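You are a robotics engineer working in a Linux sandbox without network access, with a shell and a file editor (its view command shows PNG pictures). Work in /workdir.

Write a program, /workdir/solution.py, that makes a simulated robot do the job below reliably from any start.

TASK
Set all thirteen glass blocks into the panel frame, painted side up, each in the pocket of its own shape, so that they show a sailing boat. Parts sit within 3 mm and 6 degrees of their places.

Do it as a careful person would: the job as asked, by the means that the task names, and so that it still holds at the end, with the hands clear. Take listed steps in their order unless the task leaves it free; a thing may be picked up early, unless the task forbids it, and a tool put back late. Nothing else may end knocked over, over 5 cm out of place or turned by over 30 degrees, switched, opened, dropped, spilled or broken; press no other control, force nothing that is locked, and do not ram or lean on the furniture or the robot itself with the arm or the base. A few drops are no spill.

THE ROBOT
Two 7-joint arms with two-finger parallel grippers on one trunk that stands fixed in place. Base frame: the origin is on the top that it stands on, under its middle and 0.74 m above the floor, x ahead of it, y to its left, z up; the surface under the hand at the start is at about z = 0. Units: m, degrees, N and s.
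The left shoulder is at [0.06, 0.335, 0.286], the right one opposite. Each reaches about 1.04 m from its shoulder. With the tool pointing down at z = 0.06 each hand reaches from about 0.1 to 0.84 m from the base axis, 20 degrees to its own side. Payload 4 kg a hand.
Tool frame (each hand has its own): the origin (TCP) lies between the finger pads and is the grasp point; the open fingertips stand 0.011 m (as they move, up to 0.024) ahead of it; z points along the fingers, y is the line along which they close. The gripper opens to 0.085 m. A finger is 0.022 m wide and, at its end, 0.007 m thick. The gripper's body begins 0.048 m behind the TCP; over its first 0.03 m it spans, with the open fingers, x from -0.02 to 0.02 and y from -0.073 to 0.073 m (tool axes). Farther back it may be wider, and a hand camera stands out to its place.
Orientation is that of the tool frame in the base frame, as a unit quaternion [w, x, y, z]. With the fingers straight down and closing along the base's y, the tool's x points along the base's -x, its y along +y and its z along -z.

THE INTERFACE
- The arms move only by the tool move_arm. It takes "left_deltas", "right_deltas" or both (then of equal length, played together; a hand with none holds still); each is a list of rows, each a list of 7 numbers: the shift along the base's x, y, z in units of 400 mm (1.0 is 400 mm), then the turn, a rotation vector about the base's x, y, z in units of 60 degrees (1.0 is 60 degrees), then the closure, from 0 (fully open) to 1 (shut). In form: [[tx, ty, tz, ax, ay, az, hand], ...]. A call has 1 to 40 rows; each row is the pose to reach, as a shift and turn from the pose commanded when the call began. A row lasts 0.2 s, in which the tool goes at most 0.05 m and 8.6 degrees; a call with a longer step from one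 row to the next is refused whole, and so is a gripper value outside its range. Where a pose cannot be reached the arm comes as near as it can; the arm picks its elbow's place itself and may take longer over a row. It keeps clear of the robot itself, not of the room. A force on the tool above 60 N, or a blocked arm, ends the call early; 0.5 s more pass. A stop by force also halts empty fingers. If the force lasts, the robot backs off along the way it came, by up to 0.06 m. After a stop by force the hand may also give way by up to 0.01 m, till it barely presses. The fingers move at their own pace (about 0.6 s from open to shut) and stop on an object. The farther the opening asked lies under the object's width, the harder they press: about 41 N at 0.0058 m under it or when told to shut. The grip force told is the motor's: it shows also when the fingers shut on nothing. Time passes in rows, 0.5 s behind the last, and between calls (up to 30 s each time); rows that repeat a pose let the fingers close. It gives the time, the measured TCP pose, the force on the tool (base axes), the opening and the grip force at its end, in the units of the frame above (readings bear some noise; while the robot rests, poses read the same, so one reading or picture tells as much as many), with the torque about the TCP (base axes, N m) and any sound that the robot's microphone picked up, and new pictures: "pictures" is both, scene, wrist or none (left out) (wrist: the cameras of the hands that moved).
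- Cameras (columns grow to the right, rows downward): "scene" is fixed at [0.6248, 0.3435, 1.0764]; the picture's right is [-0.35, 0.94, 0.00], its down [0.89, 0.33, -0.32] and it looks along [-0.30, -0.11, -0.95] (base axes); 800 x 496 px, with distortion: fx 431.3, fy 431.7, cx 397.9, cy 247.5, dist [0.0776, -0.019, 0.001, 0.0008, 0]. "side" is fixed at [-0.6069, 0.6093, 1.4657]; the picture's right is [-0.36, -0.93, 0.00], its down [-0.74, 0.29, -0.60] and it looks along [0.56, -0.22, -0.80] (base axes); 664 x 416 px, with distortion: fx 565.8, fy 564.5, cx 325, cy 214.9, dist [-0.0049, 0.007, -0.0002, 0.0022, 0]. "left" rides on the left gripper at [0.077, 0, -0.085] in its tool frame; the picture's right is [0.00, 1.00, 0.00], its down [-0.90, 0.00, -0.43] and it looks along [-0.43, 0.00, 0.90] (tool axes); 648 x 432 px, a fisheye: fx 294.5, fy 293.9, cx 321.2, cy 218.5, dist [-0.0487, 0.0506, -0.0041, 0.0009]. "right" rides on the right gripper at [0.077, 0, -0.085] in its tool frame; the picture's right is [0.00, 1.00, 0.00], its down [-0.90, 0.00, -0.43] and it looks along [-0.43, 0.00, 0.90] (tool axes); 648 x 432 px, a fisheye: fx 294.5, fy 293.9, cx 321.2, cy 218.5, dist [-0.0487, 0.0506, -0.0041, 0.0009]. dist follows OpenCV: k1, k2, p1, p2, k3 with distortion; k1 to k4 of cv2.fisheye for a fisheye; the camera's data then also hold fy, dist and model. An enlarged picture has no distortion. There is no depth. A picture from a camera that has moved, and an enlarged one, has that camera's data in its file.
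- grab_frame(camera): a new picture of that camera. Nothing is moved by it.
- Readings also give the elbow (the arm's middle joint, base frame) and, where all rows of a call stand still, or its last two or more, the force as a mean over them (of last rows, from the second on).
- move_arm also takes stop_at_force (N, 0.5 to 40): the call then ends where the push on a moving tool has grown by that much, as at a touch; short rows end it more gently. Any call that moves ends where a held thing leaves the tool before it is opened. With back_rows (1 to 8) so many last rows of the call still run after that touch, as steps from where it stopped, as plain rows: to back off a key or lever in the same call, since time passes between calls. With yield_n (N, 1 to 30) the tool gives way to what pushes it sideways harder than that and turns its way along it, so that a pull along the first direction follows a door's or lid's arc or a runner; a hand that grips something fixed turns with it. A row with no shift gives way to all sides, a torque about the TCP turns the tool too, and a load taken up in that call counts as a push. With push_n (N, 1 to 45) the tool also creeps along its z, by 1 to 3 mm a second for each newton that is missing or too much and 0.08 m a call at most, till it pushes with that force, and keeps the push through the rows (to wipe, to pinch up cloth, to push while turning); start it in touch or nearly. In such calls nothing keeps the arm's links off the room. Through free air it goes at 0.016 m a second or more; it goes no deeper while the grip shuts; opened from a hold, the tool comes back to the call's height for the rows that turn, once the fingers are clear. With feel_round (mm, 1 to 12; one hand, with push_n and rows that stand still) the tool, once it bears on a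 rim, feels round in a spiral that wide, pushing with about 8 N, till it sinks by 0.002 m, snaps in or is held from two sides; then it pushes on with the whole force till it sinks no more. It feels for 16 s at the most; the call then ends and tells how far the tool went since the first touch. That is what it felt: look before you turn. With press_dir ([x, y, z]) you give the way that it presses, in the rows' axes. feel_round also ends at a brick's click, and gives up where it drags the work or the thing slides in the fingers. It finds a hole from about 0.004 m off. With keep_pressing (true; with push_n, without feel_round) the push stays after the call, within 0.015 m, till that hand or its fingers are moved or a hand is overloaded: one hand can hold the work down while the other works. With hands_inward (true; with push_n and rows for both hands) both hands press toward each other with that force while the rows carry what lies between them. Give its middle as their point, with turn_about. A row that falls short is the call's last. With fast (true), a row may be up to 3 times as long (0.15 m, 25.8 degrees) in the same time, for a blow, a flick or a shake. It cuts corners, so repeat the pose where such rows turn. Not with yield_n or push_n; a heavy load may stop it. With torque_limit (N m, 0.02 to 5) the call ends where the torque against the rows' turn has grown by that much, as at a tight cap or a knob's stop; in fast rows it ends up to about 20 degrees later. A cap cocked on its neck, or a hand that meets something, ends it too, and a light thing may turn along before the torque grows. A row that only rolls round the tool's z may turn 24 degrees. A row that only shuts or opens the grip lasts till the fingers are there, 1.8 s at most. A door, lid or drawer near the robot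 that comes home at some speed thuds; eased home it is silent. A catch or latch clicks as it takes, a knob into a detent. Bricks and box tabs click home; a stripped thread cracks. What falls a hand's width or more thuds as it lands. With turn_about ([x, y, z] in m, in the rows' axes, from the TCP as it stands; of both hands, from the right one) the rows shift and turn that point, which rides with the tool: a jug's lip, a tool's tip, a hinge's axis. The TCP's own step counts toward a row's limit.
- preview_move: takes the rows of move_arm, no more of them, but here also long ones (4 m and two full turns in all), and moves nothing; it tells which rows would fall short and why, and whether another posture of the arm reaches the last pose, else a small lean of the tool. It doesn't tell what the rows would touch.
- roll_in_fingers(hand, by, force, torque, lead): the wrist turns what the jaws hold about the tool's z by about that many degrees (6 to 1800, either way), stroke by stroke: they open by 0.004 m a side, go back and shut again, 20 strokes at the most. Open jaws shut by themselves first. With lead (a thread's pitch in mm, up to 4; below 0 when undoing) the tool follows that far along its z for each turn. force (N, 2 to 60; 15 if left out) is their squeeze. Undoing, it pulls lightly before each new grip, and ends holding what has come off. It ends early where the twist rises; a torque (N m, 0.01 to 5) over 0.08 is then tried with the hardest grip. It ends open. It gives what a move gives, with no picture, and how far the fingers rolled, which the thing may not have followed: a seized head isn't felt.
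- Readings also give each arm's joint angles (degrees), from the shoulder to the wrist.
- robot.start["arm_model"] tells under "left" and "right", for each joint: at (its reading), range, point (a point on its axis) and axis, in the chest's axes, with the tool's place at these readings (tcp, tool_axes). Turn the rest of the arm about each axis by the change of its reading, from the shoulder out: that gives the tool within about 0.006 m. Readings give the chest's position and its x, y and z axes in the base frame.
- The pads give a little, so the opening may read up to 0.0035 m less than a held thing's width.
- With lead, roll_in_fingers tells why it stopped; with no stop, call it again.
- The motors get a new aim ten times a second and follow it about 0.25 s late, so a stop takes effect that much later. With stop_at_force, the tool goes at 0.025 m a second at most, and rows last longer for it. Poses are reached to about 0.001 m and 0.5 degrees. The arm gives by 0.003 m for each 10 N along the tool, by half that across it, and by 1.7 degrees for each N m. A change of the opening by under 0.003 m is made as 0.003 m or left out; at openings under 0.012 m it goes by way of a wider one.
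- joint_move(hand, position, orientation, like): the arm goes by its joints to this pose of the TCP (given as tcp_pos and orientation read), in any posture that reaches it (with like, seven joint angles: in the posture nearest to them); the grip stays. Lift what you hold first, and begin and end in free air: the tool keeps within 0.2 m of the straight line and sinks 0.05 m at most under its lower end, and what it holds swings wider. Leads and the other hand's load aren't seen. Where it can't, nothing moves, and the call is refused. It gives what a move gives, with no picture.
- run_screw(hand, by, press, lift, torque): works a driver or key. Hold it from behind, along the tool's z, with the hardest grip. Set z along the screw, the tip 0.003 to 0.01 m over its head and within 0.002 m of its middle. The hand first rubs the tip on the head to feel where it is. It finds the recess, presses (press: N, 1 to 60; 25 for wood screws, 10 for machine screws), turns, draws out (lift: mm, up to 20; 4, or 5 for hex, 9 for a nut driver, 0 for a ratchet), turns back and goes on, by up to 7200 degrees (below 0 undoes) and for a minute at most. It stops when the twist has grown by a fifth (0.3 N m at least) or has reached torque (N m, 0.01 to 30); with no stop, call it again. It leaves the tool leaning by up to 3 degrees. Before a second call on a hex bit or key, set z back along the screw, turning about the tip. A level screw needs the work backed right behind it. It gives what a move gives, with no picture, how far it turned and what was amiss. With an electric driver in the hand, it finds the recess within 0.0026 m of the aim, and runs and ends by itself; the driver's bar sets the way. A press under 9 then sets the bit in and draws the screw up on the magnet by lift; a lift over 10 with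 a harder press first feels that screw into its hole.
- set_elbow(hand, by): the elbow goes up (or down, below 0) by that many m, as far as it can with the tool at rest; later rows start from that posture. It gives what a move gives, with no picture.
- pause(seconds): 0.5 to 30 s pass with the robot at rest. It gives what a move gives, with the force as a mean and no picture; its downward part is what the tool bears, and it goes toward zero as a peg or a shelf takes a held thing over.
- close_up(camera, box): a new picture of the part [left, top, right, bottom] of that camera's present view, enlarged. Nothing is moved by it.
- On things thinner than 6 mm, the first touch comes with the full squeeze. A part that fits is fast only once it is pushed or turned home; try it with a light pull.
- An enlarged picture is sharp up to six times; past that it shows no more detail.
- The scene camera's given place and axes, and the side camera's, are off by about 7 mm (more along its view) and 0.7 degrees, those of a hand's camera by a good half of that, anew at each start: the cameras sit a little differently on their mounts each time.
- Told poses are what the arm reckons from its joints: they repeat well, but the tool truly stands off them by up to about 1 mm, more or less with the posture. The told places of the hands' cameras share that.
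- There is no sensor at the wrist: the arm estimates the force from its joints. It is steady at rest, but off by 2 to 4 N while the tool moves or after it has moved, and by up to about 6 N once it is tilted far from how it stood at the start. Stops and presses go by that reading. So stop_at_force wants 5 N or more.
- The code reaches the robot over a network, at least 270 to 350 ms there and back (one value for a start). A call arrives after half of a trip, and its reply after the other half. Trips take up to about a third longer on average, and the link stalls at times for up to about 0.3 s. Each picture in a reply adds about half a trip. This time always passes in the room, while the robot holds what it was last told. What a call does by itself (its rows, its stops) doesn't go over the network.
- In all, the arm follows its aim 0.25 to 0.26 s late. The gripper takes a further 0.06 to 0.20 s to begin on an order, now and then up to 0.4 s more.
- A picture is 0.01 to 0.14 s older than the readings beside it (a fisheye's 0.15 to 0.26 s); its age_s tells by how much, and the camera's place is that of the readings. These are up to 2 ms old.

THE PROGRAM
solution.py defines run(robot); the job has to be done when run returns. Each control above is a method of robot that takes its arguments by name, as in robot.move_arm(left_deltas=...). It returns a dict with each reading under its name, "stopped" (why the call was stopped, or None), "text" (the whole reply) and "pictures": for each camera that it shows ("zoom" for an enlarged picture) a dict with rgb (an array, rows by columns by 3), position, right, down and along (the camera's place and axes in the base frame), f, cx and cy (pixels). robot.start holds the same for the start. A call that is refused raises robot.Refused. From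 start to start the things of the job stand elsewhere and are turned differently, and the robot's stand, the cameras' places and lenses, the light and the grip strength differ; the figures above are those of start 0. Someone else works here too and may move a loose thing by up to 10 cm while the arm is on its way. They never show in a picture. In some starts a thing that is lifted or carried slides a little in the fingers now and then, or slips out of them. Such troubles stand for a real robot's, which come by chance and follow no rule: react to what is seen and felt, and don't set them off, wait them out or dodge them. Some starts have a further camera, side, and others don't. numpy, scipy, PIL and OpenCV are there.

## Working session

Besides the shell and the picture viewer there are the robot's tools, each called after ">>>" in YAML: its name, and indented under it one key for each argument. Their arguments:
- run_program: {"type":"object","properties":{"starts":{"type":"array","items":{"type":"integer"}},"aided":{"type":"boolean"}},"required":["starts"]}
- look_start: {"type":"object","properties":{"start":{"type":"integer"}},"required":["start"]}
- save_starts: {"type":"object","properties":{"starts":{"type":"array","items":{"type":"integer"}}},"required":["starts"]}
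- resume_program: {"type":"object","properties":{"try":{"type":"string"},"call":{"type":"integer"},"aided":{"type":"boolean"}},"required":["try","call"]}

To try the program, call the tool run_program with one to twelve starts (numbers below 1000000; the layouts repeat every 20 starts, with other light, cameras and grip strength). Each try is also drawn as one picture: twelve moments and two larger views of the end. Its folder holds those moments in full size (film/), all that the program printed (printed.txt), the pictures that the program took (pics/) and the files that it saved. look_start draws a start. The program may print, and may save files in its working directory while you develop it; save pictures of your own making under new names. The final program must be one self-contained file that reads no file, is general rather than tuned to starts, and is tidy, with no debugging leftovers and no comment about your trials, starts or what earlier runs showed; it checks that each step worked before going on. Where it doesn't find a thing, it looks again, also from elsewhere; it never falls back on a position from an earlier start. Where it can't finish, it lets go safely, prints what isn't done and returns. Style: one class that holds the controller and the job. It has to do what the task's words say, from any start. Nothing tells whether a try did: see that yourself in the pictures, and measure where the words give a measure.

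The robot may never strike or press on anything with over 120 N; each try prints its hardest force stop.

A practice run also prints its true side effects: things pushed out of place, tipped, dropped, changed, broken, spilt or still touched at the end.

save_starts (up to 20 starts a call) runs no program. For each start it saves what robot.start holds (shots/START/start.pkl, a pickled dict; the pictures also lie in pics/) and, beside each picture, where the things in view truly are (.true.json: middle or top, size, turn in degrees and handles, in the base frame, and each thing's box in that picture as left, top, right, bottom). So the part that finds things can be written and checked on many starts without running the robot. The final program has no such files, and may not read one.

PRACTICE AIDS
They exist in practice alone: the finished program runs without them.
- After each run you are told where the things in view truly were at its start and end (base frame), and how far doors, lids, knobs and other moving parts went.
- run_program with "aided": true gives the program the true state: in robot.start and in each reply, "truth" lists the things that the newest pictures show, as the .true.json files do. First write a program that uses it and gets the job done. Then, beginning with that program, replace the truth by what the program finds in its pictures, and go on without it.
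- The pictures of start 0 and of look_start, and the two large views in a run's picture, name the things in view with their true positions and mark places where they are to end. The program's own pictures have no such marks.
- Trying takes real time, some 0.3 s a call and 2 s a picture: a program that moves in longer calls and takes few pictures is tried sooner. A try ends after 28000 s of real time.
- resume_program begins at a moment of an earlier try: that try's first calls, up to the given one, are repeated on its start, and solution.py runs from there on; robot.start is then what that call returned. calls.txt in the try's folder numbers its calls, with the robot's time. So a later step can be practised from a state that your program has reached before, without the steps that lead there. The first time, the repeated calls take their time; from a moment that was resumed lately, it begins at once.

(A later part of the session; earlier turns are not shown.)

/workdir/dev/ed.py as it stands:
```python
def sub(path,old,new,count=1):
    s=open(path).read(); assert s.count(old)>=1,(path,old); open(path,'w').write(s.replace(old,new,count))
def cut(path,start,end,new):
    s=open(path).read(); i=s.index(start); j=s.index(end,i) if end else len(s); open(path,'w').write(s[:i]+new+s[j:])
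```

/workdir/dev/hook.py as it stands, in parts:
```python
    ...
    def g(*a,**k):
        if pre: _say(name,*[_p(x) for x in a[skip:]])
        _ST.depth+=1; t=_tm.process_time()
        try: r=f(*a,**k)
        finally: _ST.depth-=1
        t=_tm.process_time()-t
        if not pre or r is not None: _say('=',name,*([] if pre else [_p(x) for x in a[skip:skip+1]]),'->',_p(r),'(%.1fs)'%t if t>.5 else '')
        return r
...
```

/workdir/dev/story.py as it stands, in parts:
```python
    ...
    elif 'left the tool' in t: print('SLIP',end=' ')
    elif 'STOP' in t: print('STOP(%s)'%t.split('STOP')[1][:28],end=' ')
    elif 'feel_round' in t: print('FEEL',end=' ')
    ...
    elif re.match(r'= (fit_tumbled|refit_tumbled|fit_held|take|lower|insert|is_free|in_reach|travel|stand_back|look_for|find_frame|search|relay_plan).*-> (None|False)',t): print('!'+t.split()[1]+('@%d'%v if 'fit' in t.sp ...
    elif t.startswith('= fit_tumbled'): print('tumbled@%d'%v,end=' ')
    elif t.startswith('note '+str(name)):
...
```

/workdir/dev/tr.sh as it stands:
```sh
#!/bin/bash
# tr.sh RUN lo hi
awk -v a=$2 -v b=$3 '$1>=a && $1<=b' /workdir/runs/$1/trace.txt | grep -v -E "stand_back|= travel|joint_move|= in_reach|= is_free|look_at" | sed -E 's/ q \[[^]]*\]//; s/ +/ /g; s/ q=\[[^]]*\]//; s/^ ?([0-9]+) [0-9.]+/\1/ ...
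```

>>> run_program:
  starts: [116,120,121,122,123,124,125,126,127,128,129]

```text
start 116: the program ran to its end; ended at 494 s after 234 calls; force stops 0; side effects: none; picture: runs/020_start116/film.png
truly, at the start (base frame, m): panel frame middle [0.33, -0.061, 0.008], turned -87.0 degrees; blue glass block middle [0.534, -0.128, 0.011], turned 137.0 degrees; teal glass block middle [0.101, 0.158, 0.011], turned -86.0 degrees; blue glass block middle [0.107, -0.216, 0.011], turned -161.0 degrees; teal glass block middle [0.483, 0.12, 0.011], turned -79.0 degrees; red glass block middle [0.289, 0.239, 0.011], turned 126.0 degrees; green glass block middle [0.159, -0.141, 0.011], turned -68.0 degrees; blue glass block middle [0.221, 0.12, 0.011], turned -56.0 degrees; white glass block middle [0.233, -0.248, 0.011], turned 73.0 degrees; orange glass block middle [0.117, -0.007, 0.011], turned -21.0 degrees; blue glass block middle [0.601, -0.285, 0.011], turned -39.0 degrees; blue glass block middle [0.339, -0.234, 0.011], turned 160.0 degrees; cream glass block middle [0.412, 0.299, 0.011], turned -42.0 degrees; yellow glass block middle [0.569, 0.042, 0.011], turned -173.0 degrees
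truly, at the end (base frame, m): panel frame middle [0.33, -0.061, 0.008], turned -87.0 degrees; blue glass block middle [0.249, 0.004, 0.018], turned -87.0 degrees; teal glass block middle [0.252, -0.063, 0.018], turned -87.0 degrees; blue glass block middle [0.256, -0.132, 0.018], turned -87.0 degrees; teal glass block middle [0.292, 0.013, 0.018], turned -87.0 degrees; red glass block middle [0.296, -0.06, 0.018], turned -87.0 degrees; green glass block middle [0.3, -0.134, 0.018], turned -87.0 degrees; blue glass block middle [0.344, 0.015, 0.018], turned -87.0 degrees; white glass block middle [0.347, -0.031, 0.018], turned -87.0 degrees; orange glass block middle [0.349, -0.093, 0.018], turned -87.0 degrees; blue glass block middle [0.352, -0.136, 0.018], turned -88.0 degrees; blue glass block middle [0.4, 0.008, 0.018], turned -87.0 degrees; cream glass block middle [0.402, -0.042, 0.018], turned -88.0 degrees; yellow glass block middle [0.406, -0.116, 0.018], turned -87.0 degrees
All thirteen blocks sit in their pockets.
calls 234 views 56 robot time 493 real 458 cpu 13

start 120: the program ran to its end; ended at 486 s after 232 calls; force stops 0; side effects: none; picture: runs/020_start120/film.png
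truly, at the start (base frame, m): panel frame middle [0.417, 0.171, 0.008], turned -134.0 degrees; blue glass block middle [0.477, -0.067, 0.011], turned 86.0 degrees; teal glass block middle [0.352, 0.38, 0.011], turned 7.0 degrees; blue glass block middle [0.268, 0.073, 0.011], turned 65.0 degrees; teal glass block middle [0.546, 0.482, 0.011], turned -129.0 degrees; red glass block middle [0.67, 0.065, 0.011], turned -114.0 degrees; green glass block middle [0.146, 0.202, 0.011], turned 149.0 degrees; blue glass block middle [0.553, 0.035, 0.011], turned -4.0 degrees; white glass block middle [0.35, -0.163, 0.011], turned -129.0 degrees; orange glass block middle [0.508, 0.59, 0.011], turned -12.0 degrees; blue glass block middle [0.373, -0.021, 0.011], turned 70.0 degrees; blue glass block middle [0.161, -0.008, 0.011], turned 154.0 degrees; cream glass block middle [0.743, 0.275, 0.011], turned -58.0 degrees; yellow glass block middle [0.562, 0.35, 0.011], turned 105.0 degrees
truly, at the end (base frame, m): panel frame middle [0.417, 0.171, 0.008], turned -134.0 degrees; blue glass block middle [0.409, 0.275, 0.018], turned -134.0 degrees; teal glass block middle [0.363, 0.227, 0.018], turned -134.0 degrees; blue glass block middle [0.314, 0.177, 0.018], turned -134.0 degrees; teal glass block middle [0.446, 0.25, 0.018], turned -134.0 degrees; red glass block middle [0.394, 0.197, 0.018], turned -134.0 degrees; green glass block middle [0.343, 0.144, 0.018], turned -134.0 degrees; blue glass block middle [0.483, 0.213, 0.018], turned -134.0 degrees; white glass block middle [0.451, 0.181, 0.018], turned -134.0 degrees; orange glass block middle [0.408, 0.136, 0.018], turned -134.0 degrees; blue glass block middle [0.378, 0.105, 0.018], turned -134.0 degrees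; blue glass block middle [0.516, 0.169, 0.018], turned -134.0 degrees; cream glass block middle [0.48, 0.133, 0.018], turned -134.0 degrees; yellow glass block middle [0.43, 0.079, 0.018], turned 46.0 degrees
All thirteen blocks sit in their pockets.
calls 232 views 58 robot time 486 real 484 cpu 13

start 121: the program ran to its end; ended at 554 s after 259 calls; force stops 0; side effects: none; picture: runs/020_start121/film.png
truly, at the start (base frame, m): panel frame middle [0.31, 0.07, 0.008], turned -90.0 degrees; blue glass block middle [0.496, -0.017, 0.011], turned -73.0 degrees; teal glass block middle [0.374, 0.426, 0.011], turned 84.0 degrees; blue glass block middle [0.195, -0.121, 0.011], turned 8.0 degrees; teal glass block middle [0.178, 0.471, 0.011], turned 171.0 degrees; red glass block middle [0.511, 0.202, 0.011], turned 172.0 degrees; green glass block middle [0.298, -0.16, 0.011], turned -40.0 degrees; blue glass block middle [0.447, 0.324, 0.011], turned -155.0 degrees; white glass block middle [0.504, -0.093, 0.011], turned 1.0 degrees; orange glass block middle [0.083, 0.105, 0.011], turned -10.0 degrees; blue glass block middle [0.069, -0.115, 0.011], turned -125.0 degrees; blue glass block middle [0.333, -0.281, 0.011], turned -89.0 degrees; cream glass block middle [0.345, 0.283, 0.011], turned -59.0 degrees; yellow glass block middle [0.513, 0.103, 0.011], turned 33.0 degrees
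truly, at the end (base frame, m): panel frame middle [0.31, 0.07, 0.008], turned -90.0 degrees; blue glass block middle [0.232, 0.139, 0.018], turned -90.0 degrees; teal glass block middle [0.232, 0.072, 0.018], turned -90.0 degrees; blue glass block middle [0.233, 0.002, 0.018], turned -90.0 degrees; teal glass block middle [0.276, 0.145, 0.018], turned -90.0 degrees; red glass block middle [0.276, 0.073, 0.018], turned -90.0 degrees; green glass block middle [0.275, -0.001, 0.018], turned -90.0 degrees; blue glass block middle [0.328, 0.146, 0.018], turned -90.0 degrees; white glass block middle [0.328, 0.1, 0.018], turned -90.0 degrees; orange glass block middle [0.327, 0.039, 0.018], turned -90.0 degrees; blue glass block middle [0.328, -0.006, 0.018], turned -90.0 degrees; blue glass block middle [0.383, 0.136, 0.018], turned -90.0 degrees; cream glass block middle [0.383, 0.086, 0.018], turned -90.0 degrees; yellow glass block middle [0.383, 0.013, 0.018], turned 90.0 degrees
The teal block slipped out of the fingers.
All thirteen blocks sit in their pockets.
calls 259 views 62 robot time 554 real 537 cpu 16

start 122: the program ran to its end; ended at 529 s after 249 calls; force stops 0; side effects: none; picture: runs/020_start122/film.png
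truly, at the start (base frame, m): panel frame middle [0.32, -0.015, 0.008], turned -89.0 degrees; blue glass block middle [0.463, -0.191, 0.011], turned -67.0 degrees; teal glass block middle [0.025, 0.243, 0.011], turned -8.0 degrees; blue glass block middle [0.357, -0.251, 0.011], turned 2.0 degrees; teal glass block middle [0.393, 0.25, 0.011], turned 82.0 degrees; red glass block middle [0.572, 0.069, 0.011], turned 83.0 degrees; green glass block middle [0.536, -0.33, 0.011], turned -78.0 degrees; blue glass block middle [0.276, 0.305, 0.011], turned -18.0 degrees; white glass block middle [0.181, -0.266, 0.011], turned -112.0 degrees; orange glass block middle [0.216, 0.187, 0.011], turned -52.0 degrees; blue glass block middle [0.16, -0.144, 0.011], turned -117.0 degrees; blue glass block middle [0.485, -0.071, 0.011], turned -159.0 degrees; cream glass block middle [0.117, 0.084, 0.011], turned 93.0 degrees; yellow glass block middle [0.497, 0.261, 0.011], turned 142.0 degrees
truly, at the end (base frame, m): panel frame middle [0.32, -0.015, 0.008], turned -89.0 degrees; blue glass block middle [0.241, 0.053, 0.018], turned -89.0 degrees; teal glass block middle [0.243, -0.014, 0.018], turned -89.0 degrees; blue glass block middle [0.244, -0.083, 0.018], turned -89.0 degrees; teal glass block middle [0.285, 0.061, 0.018], turned -88.0 degrees; red glass block middle [0.286, -0.013, 0.018], turned -89.0 degrees; green glass block middle [0.287, -0.086, 0.018], turned -89.0 degrees; blue glass block middle [0.336, 0.061, 0.018], turned -89.0 degrees; white glass block middle [0.337, 0.015, 0.018], turned -89.0 degrees; orange glass block middle [0.339, -0.047, 0.018], turned -89.0 degrees; blue glass block middle [0.339, -0.089, 0.018], turned -88.0 degrees;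 blue glass block middle [0.392, 0.053, 0.018], turned -88.0 degrees; cream glass block middle [0.393, 0.002, 0.018], turned -89.0 degrees; yellow glass block middle [0.394, -0.07, 0.018], turned 91.0 degrees
All thirteen blocks sit in their pockets.
calls 249 views 58 robot time 529 real 496 cpu 17

start 123: the program ran to its end; ended at 519 s after 232 calls; force stops 0; side effects: none; picture: runs/020_start123/film.png
truly, at the start (base frame, m): panel frame middle [0.31, 0.07, 0.008], turned -90.0 degrees; blue glass block middle [0.375, -0.199, 0.011], turned -78.0 degrees; teal glass block middle [0.105, -0.004, 0.011], turned 79.0 degrees; blue glass block middle [0.483, -0.225, 0.011], turned 51.0 degrees; teal glass block middle [0.54, 0.027, 0.011], turned -54.0 degrees; red glass block middle [0.548, 0.192, 0.011], turned -25.0 degrees; green glass block middle [0.16, -0.11, 0.011], turned -131.0 degrees; blue glass block middle [0.123, 0.091, 0.011], turned 20.0 degrees; white glass block middle [0.498, -0.082, 0.011], turned -138.0 degrees; orange glass block middle [0.42, 0.249, 0.011], turned 128.0 degrees; blue glass block middle [0.469, 0.043, 0.011], turned -3.0 degrees; blue glass block middle [0.241, -0.233, 0.011], turned 95.0 degrees; cream glass block middle [0.572, 0.309, 0.011], turned -164.0 degrees; yellow glass block middle [0.2, 0.308, 0.011], turned 105.0 degrees
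truly, at the end (base frame, m): panel frame middle [0.31, 0.07, 0.008], turned -90.0 degrees; blue glass block middle [0.232, 0.139, 0.018], turned -90.0 degrees; teal glass block middle [0.232, 0.072, 0.018], turned -90.0 degrees; blue glass block middle [0.232, 0.003, 0.018], turned -90.0 degrees; teal glass block middle [0.277, 0.146, 0.018], turned -90.0 degrees; red glass block middle [0.276, 0.072, 0.018], turned -89.0 degrees; green glass block middle [0.275, -0.001, 0.018], turned -90.0 degrees; blue glass block middle [0.328, 0.145, 0.018], turned -90.0 degrees; white glass block middle [0.328, 0.1, 0.018], turned -89.0 degrees; orange glass block middle [0.328, 0.038, 0.018], turned -90.0 degrees; blue glass block middle [0.328, -0.005, 0.018], turned -90.0 degrees; blue glass block middle [0.383, 0.137, 0.018], turned -90.0 degrees; cream glass block middle [0.383, 0.085, 0.018], turned -90.0 degrees; yellow glass block middle [0.383, 0.013, 0.018], turned 90.0 degrees
All thirteen blocks sit in their pockets.
calls 232 views 56 robot time 518 real 486 cpu 16

start 124: the program ran to its end; ended at 461 s after 222 calls; force stops 0; side effects: none; picture: runs/020_start124/film.png
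truly, at the start (base frame, m): panel frame middle [0.493, 0.014, 0.008], turned -97.0 degrees; blue glass block middle [0.494, -0.173, 0.011], turned -170.0 degrees; teal glass block middle [0.336, 0.28, 0.011], turned -60.0 degrees; blue glass block middle [0.316, -0.054, 0.011], turned -7.0 degrees; teal glass block middle [0.054, 0.141, 0.011], turned -117.0 degrees; red glass block middle [0.438, 0.251, 0.011], turned -107.0 degrees; green glass block middle [0.141, -0.034, 0.011], turned 98.0 degrees; blue glass block middle [0.299, 0.1, 0.011], turned 111.0 degrees; white glass block middle [0.141, -0.184, 0.011], turned 153.0 degrees; orange glass block middle [0.437, 0.361, 0.011], turned -37.0 degrees; blue glass block middle [0.184, 0.071, 0.011], turned 50.0 degrees; blue glass block middle [0.315, -0.174, 0.011], turned -32.0 degrees; cream glass block middle [0.523, 0.215, 0.011], turned 129.0 degrees; yellow glass block middle [0.209, 0.339, 0.011], turned -8.0 degrees
truly, at the end (base frame, m): panel frame middle [0.493, 0.014, 0.008], turned -97.0 degrees; blue glass block middle [0.424, 0.093, 0.018], turned -98.0 degrees; teal glass block middle [0.416, 0.027, 0.018], turned -97.0 degrees; blue glass block middle [0.407, -0.042, 0.018], turned -98.0 degrees; teal glass block middle [0.469, 0.094, 0.018], turned -98.0 degrees; red glass block middle [0.459, 0.021, 0.018], turned -97.0 degrees; green glass block middle [0.449, -0.052, 0.018], turned -98.0 degrees; blue glass block middle [0.52, 0.086, 0.018], turned -97.0 degrees; white glass block middle [0.515, 0.042, 0.018], turned -97.0 degrees; orange glass block middle [0.506, -0.02, 0.018], turned -97.0 degrees; blue glass block middle [0.501, -0.063, 0.018], turned -98.0 degrees; blue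 glass block middle [0.573, 0.071, 0.018], turned -97.0 degrees; cream glass block middle [0.567, 0.02, 0.018], turned -97.0 degrees; yellow glass block middle [0.558, -0.051, 0.018], turned -97.0 degrees
All thirteen blocks sit in their pockets.
calls 222 views 54 robot time 461 real 459 cpu 9

start 125: the program ran to its end; ended at 676 s after 298 calls; force stops 0; side effects: none; picture: runs/020_start125/film.png
truly, at the start (base frame, m): panel frame middle [0.206, -0.027, 0.008], turned -67.0 degrees; blue glass block middle [0.419, -0.215, 0.011], turned -48.0 degrees; teal glass block middle [0.323, 0.169, 0.011], turned -92.0 degrees; blue glass block middle [0.492, -0.279, 0.011], turned 89.0 degrees; teal glass block middle [0.468, 0.154, 0.011], turned -170.0 degrees; red glass block middle [0.476, -0.091, 0.011], turned 66.0 degrees; green glass block middle [0.167, -0.236, 0.011], turned -152.0 degrees; blue glass block middle [0.263, 0.319, 0.011], turned 89.0 degrees; white glass block middle [0.33, -0.35, 0.011], turned 125.0 degrees; orange glass block middle [0.068, 0.179, 0.011], turned -116.0 degrees; blue glass block middle [0.433, 0.064, 0.011], turned 156.0 degrees; blue glass block middle [0.585, -0.209, 0.011], turned 100.0 degrees; cream glass block middle [0.409, 0.231, 0.011], turned 42.0 degrees; yellow glass block middle [0.538, 0.297, 0.011], turned 81.0 degrees
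truly, at the end (base frame, m): panel frame middle [0.206, -0.027, 0.008], turned -67.0 degrees; blue glass block middle [0.108, 0.006, 0.018], turned -67.0 degrees; teal glass block middle [0.133, -0.055, 0.018], turned -67.0 degrees; blue glass block middle [0.161, -0.12, 0.018], turned -67.0 degrees; teal glass block middle [0.146, 0.029, 0.018], turned -68.0 degrees; red glass block middle [0.174, -0.039, 0.018], turned -67.0 degrees; green glass block middle [0.203, -0.107, 0.018], turned -67.0 degrees; blue glass block middle [0.194, 0.049, 0.018], turned -67.0 degrees; white glass block middle [0.211, 0.007, 0.018], turned -67.0 degrees; orange glass block middle [0.235, -0.049, 0.018], turned -67.0 degrees; blue glass block middle [0.252, -0.09, 0.018], turned -67.0 degrees; blue glass block middle [0.247, 0.062, 0.018], turned -67.0 degrees; cream glass block middle [0.268, 0.015, 0.018], turned -67.0 degrees; yellow glass block middle [0.296, -0.051, 0.018], turned -67.0 degrees
The right sky block slipped out of the fingers.
All thirteen blocks sit in their pockets.
calls 298 views 67 robot time 676 real 661 cpu 37

start 126: the program ran to its end; ended at 471 s after 238 calls; force stops 0; side effects: none; picture: runs/020_start126/film.png
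truly, at the start (base frame, m): panel frame middle [0.401, -0.017, 0.008], turned 0.0 degrees; blue glass block middle [0.127, -0.149, 0.011], turned 73.0 degrees; teal glass block middle [0.163, -0.031, 0.011], turned 82.0 degrees; blue glass block middle [0.059, -0.23, 0.011], turned 7.0 degrees; teal glass block middle [0.485, 0.284, 0.011], turned -177.0 degrees; red glass block middle [0.317, 0.174, 0.011], turned 10.0 degrees; green glass block middle [0.39, -0.232, 0.011], turned -58.0 degrees; blue glass block middle [0.047, 0.217, 0.011], turned 18.0 degrees; white glass block middle [0.246, -0.228, 0.011], turned -45.0 degrees; orange glass block middle [0.138, 0.122, 0.011], turned -74.0 degrees; blue glass block middle [0.396, -0.325, 0.011], turned -127.0 degrees; blue glass block middle [0.258, -0.314, 0.011], turned -34.0 degrees; cream glass block middle [0.206, 0.148, 0.011], turned -62.0 degrees; yellow glass block middle [0.303, 0.331, 0.011], turned 25.0 degrees
truly, at the end (base frame, m): panel frame middle [0.401, -0.017, 0.008], turned 0.0 degrees; blue glass block middle [0.333, -0.095, 0.018], turned 0.0 degrees; teal glass block middle [0.399, -0.095, 0.018], turned 0.0 degrees; blue glass block middle [0.469, -0.095, 0.018], turned 0.0 degrees; teal glass block middle [0.325, -0.051, 0.018], turned 0.0 degrees; red glass block middle [0.4, -0.05, 0.018], turned 0.0 degrees; green glass block middle [0.473, -0.05, 0.018], turned 0.0 degrees; blue glass block middle [0.326, 0.001, 0.018], turned 0.0 degrees; white glass block middle [0.372, 0.001, 0.018], turned 1.0 degrees; orange glass block middle [0.433, 0.001, 0.018], turned 0.0 degrees; blue glass block middle [0.477, 0.002, 0.018], turned 0.0 degrees; blue glass block middle [0.335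, 0.055, 0.018], turned 1.0 degrees; cream glass block middle [0.386, 0.056, 0.018], turned 0.0 degrees; yellow glass block middle [0.458, 0.057, 0.018], turned 1.0 degrees
All thirteen blocks sit in their pockets.
calls 238 views 56 robot time 470 real 454 cpu 16

start 127: the program ran to its end; ended at 523 s after 242 calls; force stops 0; side effects: none; picture: runs/020_start127/film.png
truly, at the start (base frame, m): panel frame middle [0.31, 0.07, 0.008], turned -90.0 degrees; blue glass block middle [0.369, -0.194, 0.011], turned 118.0 degrees; teal glass block middle [0.512, 0.314, 0.011], turned -142.0 degrees; blue glass block middle [0.135, -0.219, 0.011], turned 17.0 degrees; teal glass block middle [0.192, 0.403, 0.011], turned 69.0 degrees; red glass block middle [0.487, 0.117, 0.011], turned 46.0 degrees; green glass block middle [0.236, -0.132, 0.011], turned 173.0 degrees; blue glass block middle [0.279, 0.348, 0.011], turned 39.0 degrees; white glass block middle [0.547, -0.1, 0.011], turned 74.0 degrees; orange glass block middle [0.176, 0.231, 0.011], turned -156.0 degrees; blue glass block middle [0.04, -0.141, 0.011], turned 13.0 degrees; blue glass block middle [0.473, -0.037, 0.011], turned 71.0 degrees; cream glass block middle [0.306, 0.259, 0.011], turned 149.0 degrees; yellow glass block middle [0.107, 0.04, 0.011], turned 6.0 degrees
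truly, at the end (base frame, m): panel frame middle [0.31, 0.07, 0.008], turned -90.0 degrees; blue glass block middle [0.232, 0.138, 0.018], turned -90.0 degrees; teal glass block middle [0.232, 0.072, 0.018], turned -90.0 degrees; blue glass block middle [0.231, 0.003, 0.018], turned -90.0 degrees; teal glass block middle [0.276, 0.146, 0.018], turned -90.0 degrees; red glass block middle [0.276, 0.073, 0.018], turned -90.0 degrees; green glass block middle [0.275, -0.001, 0.018], turned -90.0 degrees; blue glass block middle [0.328, 0.146, 0.018], turned -90.0 degrees; white glass block middle [0.328, 0.099, 0.018], turned -90.0 degrees; orange glass block middle [0.329, 0.039, 0.018], turned -90.0 degrees; blue glass block middle [0.329, -0.005, 0.018], turned -90.0 degrees; blue glass block middle [0.384, 0.136, 0.018], turned -90.0 degrees; cream glass block middle [0.383, 0.085, 0.018], turned -90.0 degrees; yellow glass block middle [0.383, 0.014, 0.018], turned -90.0 degrees
All thirteen blocks sit in their pockets.
calls 242 views 56 robot time 523 real 517 cpu 14

start 128: the program ran to its end; ended at 488 s after 226 calls; force stops 0; side effects: none; picture: runs/020_start128/film.png
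truly, at the start (base frame, m): panel frame middle [0.323, -0.126, 0.008], turned -91.0 degrees; blue glass block middle [0.59, -0.084, 0.011], turned 72.0 degrees; teal glass block middle [0.171, 0.098, 0.011], turned -49.0 degrees; blue glass block middle [0.249, -0.302, 0.011], turned -81.0 degrees; teal glass block middle [0.17, -0.048, 0.011], turned -109.0 degrees; red glass block middle [0.396, 0.081, 0.011], turned 152.0 degrees; green glass block middle [0.118, -0.219, 0.011], turned 139.0 degrees; blue glass block middle [0.529, -0.205, 0.011], turned -115.0 degrees; white glass block middle [0.484, -0.323, 0.011], turned 113.0 degrees; orange glass block middle [0.323, 0.184, 0.011], turned -159.0 degrees; blue glass block middle [0.251, -0.393, 0.011], turned 74.0 degrees; blue glass block middle [0.34, -0.33, 0.011], turned -4.0 degrees; cream glass block middle [0.222, 0.226, 0.011], turned 25.0 degrees; yellow glass block middle [0.461, 0.193, 0.011], turned 20.0 degrees
truly, at the end (base frame, m): panel frame middle [0.323, -0.126, 0.008], turned -91.0 degrees; blue glass block middle [0.245, -0.057, 0.018], turned -91.0 degrees; teal glass block middle [0.244, -0.123, 0.018], turned -91.0 degrees; blue glass block middle [0.244, -0.192, 0.018], turned -91.0 degrees; teal glass block middle [0.29, -0.05, 0.018], turned -91.0 degrees; red glass block middle [0.289, -0.124, 0.018], turned -90.0 degrees; green glass block middle [0.288, -0.198, 0.018], turned -91.0 degrees; blue glass block middle [0.343, -0.051, 0.018], turned -91.0 degrees; white glass block middle [0.341, -0.097, 0.018], turned -91.0 degrees; orange glass block middle [0.34, -0.158, 0.018], turned -91.0 degrees; blue glass block middle [0.339, -0.202, 0.018], turned -91.0 degrees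; blue glass block middle [0.397, -0.061, 0.018], turned -91.0 degrees; cream glass block middle [0.396, -0.112, 0.018], turned -90.0 degrees; yellow glass block middle [0.395, -0.184, 0.018], turned 89.0 degrees
All thirteen blocks sit in their pockets.
calls 226 views 54 robot time 488 real 471 cpu 13

start 129: the program ran to its end; ended at 540 s after 235 calls; force stops 0; side effects: none; picture: runs/020_start129/film.png
truly, at the start (base frame, m): panel frame middle [0.375, 0.29, 0.008], turned -135.0 degrees; blue glass block middle [0.184, 0.188, 0.011], turned -64.0 degrees; teal glass block middle [0.604, 0.463, 0.011], turned 70.0 degrees; blue glass block middle [0.274, 0.423, 0.011], turned -154.0 degrees; teal glass block middle [0.615, 0.15, 0.011], turned -52.0 degrees; red glass block middle [0.648, 0.21, 0.011], turned 124.0 degrees; green glass block middle [0.206, 0.091, 0.011], turned 147.0 degrees; blue glass block middle [0.525, 0.397, 0.011], turned 36.0 degrees; white glass block middle [0.366, -0.073, 0.011], turned 13.0 degrees; orange glass block middle [0.604, 0.312, 0.011], turned -90.0 degrees; blue glass block middle [0.527, 0.091, 0.011], turned -39.0 degrees; blue glass block middle [0.291, 0.138, 0.011], turned -16.0 degrees; cream glass block middle [0.517, 0.199, 0.011], turned 95.0 degrees; yellow glass block middle [0.473, 0.524, 0.011], turned 176.0 degrees
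truly, at the end (base frame, m): panel frame middle [0.375, 0.29, 0.008], turned -135.0 degrees; blue glass block middle [0.368, 0.393, 0.018], turned -135.0 degrees; teal glass block middle [0.321, 0.347, 0.018], turned -135.0 degrees; blue glass block middle [0.272, 0.297, 0.018], turned -135.0 degrees; teal glass block middle [0.404, 0.367, 0.018], turned -135.0 degrees; red glass block middle [0.353, 0.316, 0.018], turned -135.0 degrees; green glass block middle [0.301, 0.263, 0.018], turned -134.0 degrees; blue glass block middle [0.441, 0.33, 0.018], turned -135.0 degrees; white glass block middle [0.409, 0.298, 0.018], turned -135.0 degrees; orange glass block middle [0.365, 0.255, 0.018], turned -135.0 degrees; blue glass block middle [0.335, 0.224, 0.018], turned -135.0 degrees; blue glass block middle [0.473, 0.285, 0.018], turned -135.0 degrees; cream glass block middle [0.438, 0.249, 0.018], turned -134.0 degrees; yellow glass block middle [0.387, 0.198, 0.018], turned -135.0 degrees
All thirteen blocks sit in their pockets.
calls 235 views 57 robot time 540 real 528 cpu 17
```

```bash
cd /workdir/dev; mkdir -p v5; cp p*.py v5/; python3 - <<'EOF'
from ed import *
sub('story.py',"    elif t.startswith('= fit_tumbled')","    elif t.startswith('= fit_held'):\n        if held: print('again@%d'%v,end=' ')\n        held=1\n    elif t.startswith('insert '): held=0\n    elif t.startswith('= fit_tumbled')")
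sub('story.py',"print('STOP(%s)'%t.split('STOP')[1][:28],end=' ')","print('FEEL' if 'feel_round' in t else 'STOP@%d'%n,end=' ')")
EOF
cat > odd.sh <<'EOF'
#!/bin/bash
cd /workdir/dev
for r in $(ls ../runs | grep -E "^$1_"); do echo "== $r cal: $(grep solve_mount ../runs/$r/trace.txt | sed -E 's/.*, ([0-9]+\.[0-9]).*\].*/\1/' | tr '\n' ' ') $(grep -c -E 'REFUSED|Traceback|fall short' ../runs/$r/trace.txt | grep -v '^0')"; python3 story.py $r | grep -v -E "^[0-9]+ T [a-z ]+\[[-0-9,]+\] g[0-9]+ c[0-9.]+ (RELAY t0.0 flat flat| flat SEATED) $" | grep -v -E "^ *(check_panel)? *$" | cut -c1-260; done
EOF
chmod +x odd.sh; ./odd.sh 020
```

```text
== 020_start116 cal: 1.0 1.0  
 check_panel look(pale blue) SEATED 
== 020_start120 cal: 1.0 1.0  
17 T navy l[0,0,0,0] g038 c0.49  flat !take flat 
 check_panel look(navy) SEATED 
== 020_start121 cal: 1.2 0.8  
30 T teal l[0,180,0,0] g025 c1.19  flat SLIP look(teal) flat 
46 T teal l[0,180,-8,0] g037 c1.16  flat again@18 SEATED 
120 T right sky l[0,0,0,0] g031 c0.51  flat STOP@134 SEATED 
 check_panel look(pale blue) SEATED 
== 020_start122 cal: 0.7 1.2  
 check_panel look(navy) SEATED 
== 020_start123 cal: 0.5 0.5  
== 020_start124 cal: 0.5 1.0  
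== 020_start125 cal: 0.9 0.5  
29 T navy l[0,0,48,0] g015 c5.15  flat look(navy) SEATED 
145 T right sky l[0,0,0,0] g042 c0.58  flat SLIP look(right sky) flat 
206 T yellow l[0,0,0,0] g053 c0.51  flat !take look(yellow) flat 
255 T red l[0,0,0,0] g046 c0.69  flat again@57 SEATED 
== 020_start126 cal: 1.1 1.1  
== 020_start127 cal: 0.5 0.9  
137 T cream r[0,0,0,0] g053 c0.67  flat STOP@151 FEEL SEATED 
== 020_start128 cal: 1.2 0.8  
== 020_start129 cal: 0.9 1.3  
143 T cream r[0,0,0,0] g032 c0.59  flat again@36 FEEL SEATED 
 check_panel look(navy) SEATED 
```

```bash
cd /workdir/dev; ./tr.sh 020_start121 129 136 170 | grep -v "take\|let_go\|verify"; echo; ./tr.sh 020_start127 148 155 170| grep -v "take\|let_go\|verify"; echo; ./tr.sh 020_start129 151 162 170 | grep -v "take\|let_go\|verify\|fit_frame"
```

```text
129 move_arm left 3 [0.0662, -0.1199, 0.0318] w 0.0591 F [-1.5, 0.8, 2.6] g 0.1 
130 move_arm left 3 [0.0663, -0.12, 0.0319] w 0.0449 F [-1.7, 0.6, 2.6] g 30.4 
131 move_arm left 23 [0.3288, -0.0123, 0.0755] w 0.0449 F [-0.9, 0.6, -0.6] g 30.8 
131 insert left right sky <1.9 0.0 9.7 y0.0 t180.0>
132 view 33 left zoom
132 = fit_held right sky -> fit(<329.2 -8.4 64.2 y-90.0 t1.1> s=0.86 n=88 {0: 0.67, 1: 1.0, 2: 0.71, 3: 1.0}) 
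132 = fit_frame <310.3 69.8 15.0 y-90.0 t0.0> -> fit(<311.6 69.7 15.4 y-90.0 t0.1> s=0.92 n=132 {1: 1.0, 4: 0.96, 5: 0.67, 6: 1.0, 7: 0.97}) 
132 = fit_frame <310.3 69.8 15.0 y-90.0 t0.0> -> fit(<311.6 69.7 15.4 y-90.0 t0.1> s=0.92 n=132 {1: 1.0, 4: 0.96, 5: 0.67, 6: 1.0, 7: 0.97}) 
132 lower left <328.9 -14.2 77.7 y-100.6 t178.9> <329.0 -13.6 40.7 y-100.6 t178.9> 0.0010
133 move_arm left 3 [0.328, -0.0133, 0.0518] w 0.0449 F [-1.4, -0.4, -0.2] g 30.6 
134 move_arm left 3 [0.3286, -0.0118, 0.0444] w 0.0449 F [-2.3, 1.0, 2.3] g 30.5 STOP stopped in row 3 (left hand): the force on the tool changed by as much as was asked;
134 = lower -> True 
135 move_arm left 3 [0.3286, -0.0118, 0.0444] w 0.0502 F [-1.8, 0.5, 2.0] g 0.0 
136 move_arm left 6 [0.3279, -0.014, 0.1242] w 0.0502 F [-1.1, 0.7, -0.1] g 0.0 

148 move_arm right 23 [0.3807, 0.0803, 0.08] w 0.0389 F [0.5, 0.9, -2.2] g 30.3 
148 insert right cream <1.7 0.0 13.4 y0.0 t180.0>
149 view 35 right zoom
149 = fit_held cream -> fit(<380.8 84.8 67.1 y-90.5 t0.7> s=0.95 n=78 {0: 0.81, 1: 1.0, 2: 1.0, 3: 1.0}) 
149 = fit_frame <308.2 69.9 15.0 y-90.1 t0.0> -> fit(<310.3 69.9 15.0 y-89.9 t0.0> s=1.00 n=57 {2: 1.0, 4: 1.0, 6: 1.0, 7: 1.0}) 
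149 = fit_frame <308.2 69.9 15.0 y-90.1 t0.0> -> fit(<310.3 69.9 15.0 y-89.9 t0.0> s=1.00 n=57 {2: 1.0, 4: 1.0, 6: 1.0, 7: 1.0}) 
149 lower right <383.5 77.3 78.9 y-56.1 t179.3> <383.4 77.6 41.9 y-56.1 t179.3> 0.0039
150 move_arm right 3 [0.3832, 0.0777, 0.0528] w 0.0389 F [-0.3, -0.3, -0.4] g 29.6 
151 move_arm right 3 [0.3847, 0.078, 0.0527] w 0.0389 F [-0.4, 0.5, 0.0] g 30.1 STOP stopped in row 3 (right hand): the force on the tool changed by as much as was asked;
152 move_arm(feel_round) right 2 [0.3833, 0.0798, 0.046] w 0.0389 F [0.7, 9.8, 3.0] g 29.4 the right tool went since the first touch: [-0.0004, -0.001, -0.0002]
152 = lower -> True 
153 move_arm right 3 [0.3833, 0.0799, 0.0459] w 0.044 F [-0.2, 1.1, -1.3] g 0.1 
154 move_arm right 6 [0.3827, 0.0697, 0.1208] w 0.044 F [-0.9, -0.1, -0.1] g 0.0 
155 view 36 right zoom
155 paint cream fit(<383.5 81.7 28.7 y-90.3 t0.1> s=1.00 n=82 {0: 1.0, 1: 1.0, 2: 1.0, 3: 1.0})
155 = fit_resting cream -> <383.5 81.7 28.7 y-90.3 t0.1> 
155 = fit_frame <310.3 69.9 15.0 y-89.9 t0.0> -> fit(<310.1 70.0 15.0 y-89.9 t0.0> s=1.00 n=102 {2: 1.0, 4: 1.0, 6: 1.0, 7: 1.0}) 
155 = fit_frame <310.3 69.9 15.0 y-89.9 t0.0> -> fit(<310.1 70.0 15.0 y-89.9 t0.0> s=1.00 n=102 {2: 1.0, 4: 1.0, 6: 1.0, 7: 1.0}) 
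155 note cream <383.5 81.7 28.7 y-90.3 t0.1> SEATED (array([ 0.64, 0.38, -0.28]), array([ 0. , 0.12, -0.32]))
155 = insert -> True 
155 = direct_plan yellow -> plan(right kind=[0, 0.0, 24.0, 0.0] gcost=1.44 turn=-97 b=0 l=0 gap=0.033 cost=1.83 goal=<383.2 13.1 29.0 y-89.9 t0.0>) (0.7s)
155 transfer yellow plan(right kind=[0, 0.0, 24.0, 0.0] gcost=1.44 turn=-97 b=0 l=0 gap=0.033 cost=1.83 goal=<383.2 13.1 29.0 y-89.9 t0.0>)

151 view 35 right zoom
151 = fit_held cream -> fit(<437.2 249.1 65.5 y-135.2 t2.6> s=0.83 n=68 {0: 0.62, 1: 0.87, 2: 0.77, 3: 1.0}) 
152 move_arm right 2 [0.4328, 0.2466, 0.0843] w 0.0388 F [0.8, 0.0, -2.1] g 28.9 
153 view 36 right zoom
153 = fit_held cream -> fit(<437.3 249.3 70.3 y-135.5 t7.0> s=0.88 n=72 {0: 0.57, 1: 1.0, 2: 0.92, 3: 1.0}) 
153 lower right <431.8 242.1 80.1 y-111.8 t179.5> <431.9 242.3 43.1 y-111.8 t179.5> 0.0028
154 move_arm right 3 [0.4322, 0.2423, 0.0539] w 0.0388 F [0.8, -0.8, 0.1] g 28.6 
155 move_arm right 3 [0.4342, 0.2447, 0.0513] w 0.0388 F [5.7, 1.1, 4.7] g 29.2 
156 move_arm(feel_round) right 2 [0.4343, 0.2442, 0.0473] w 0.0388 F [2.3, 1.4, 3.5] g 29.2 the right tool went since the first touch: [0.0002, -0.0006, -0.0039]
156 = lower -> True 
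157 move_arm right 3 [0.4342, 0.2441, 0.0473] w 0.044 F [2.4, -0.6, -1.8] g 0.0 
158 move_arm right 6 [0.4334, 0.239, 0.122] w 0.044 F [2.8, -2.9, -0.5] g 0.1 
159 view 37 right zoom
159 paint cream fit(<435.7 246.0 29.2 y-134.5 t0.1> s=1.00 n=82 {0: 1.0, 1: 1.0, 2: 1.0, 3: 1.0})
159 = fit_resting cream -> <435.7 246.0 29.2 y-134.5 t0.1> 
159 note cream <435.7 246.0 29.2 y-134.5 t0.1> SEATED (array([0.34, 0.4 , 0.13]), array([-0. , 0.13, 0.69]))
159 = insert -> True (1.1s)
159 = direct_plan yellow -> plan(left kind=[0, 180.0, 0.0, 0.0] gcost=0.18 turn=47 b=0 l=0 gap=0.036 cost=0.51 goal=<386.4 197.7 29.1 y44.8 t0.0>) 
159 transfer yellow plan(left kind=[0, 180.0, 0.0, 0.0] gcost=0.18 turn=47 b=0 l=0 gap=0.036 cost=0.51 goal=<386.4 197.7 29.1 y44.8 t0.0>)
```

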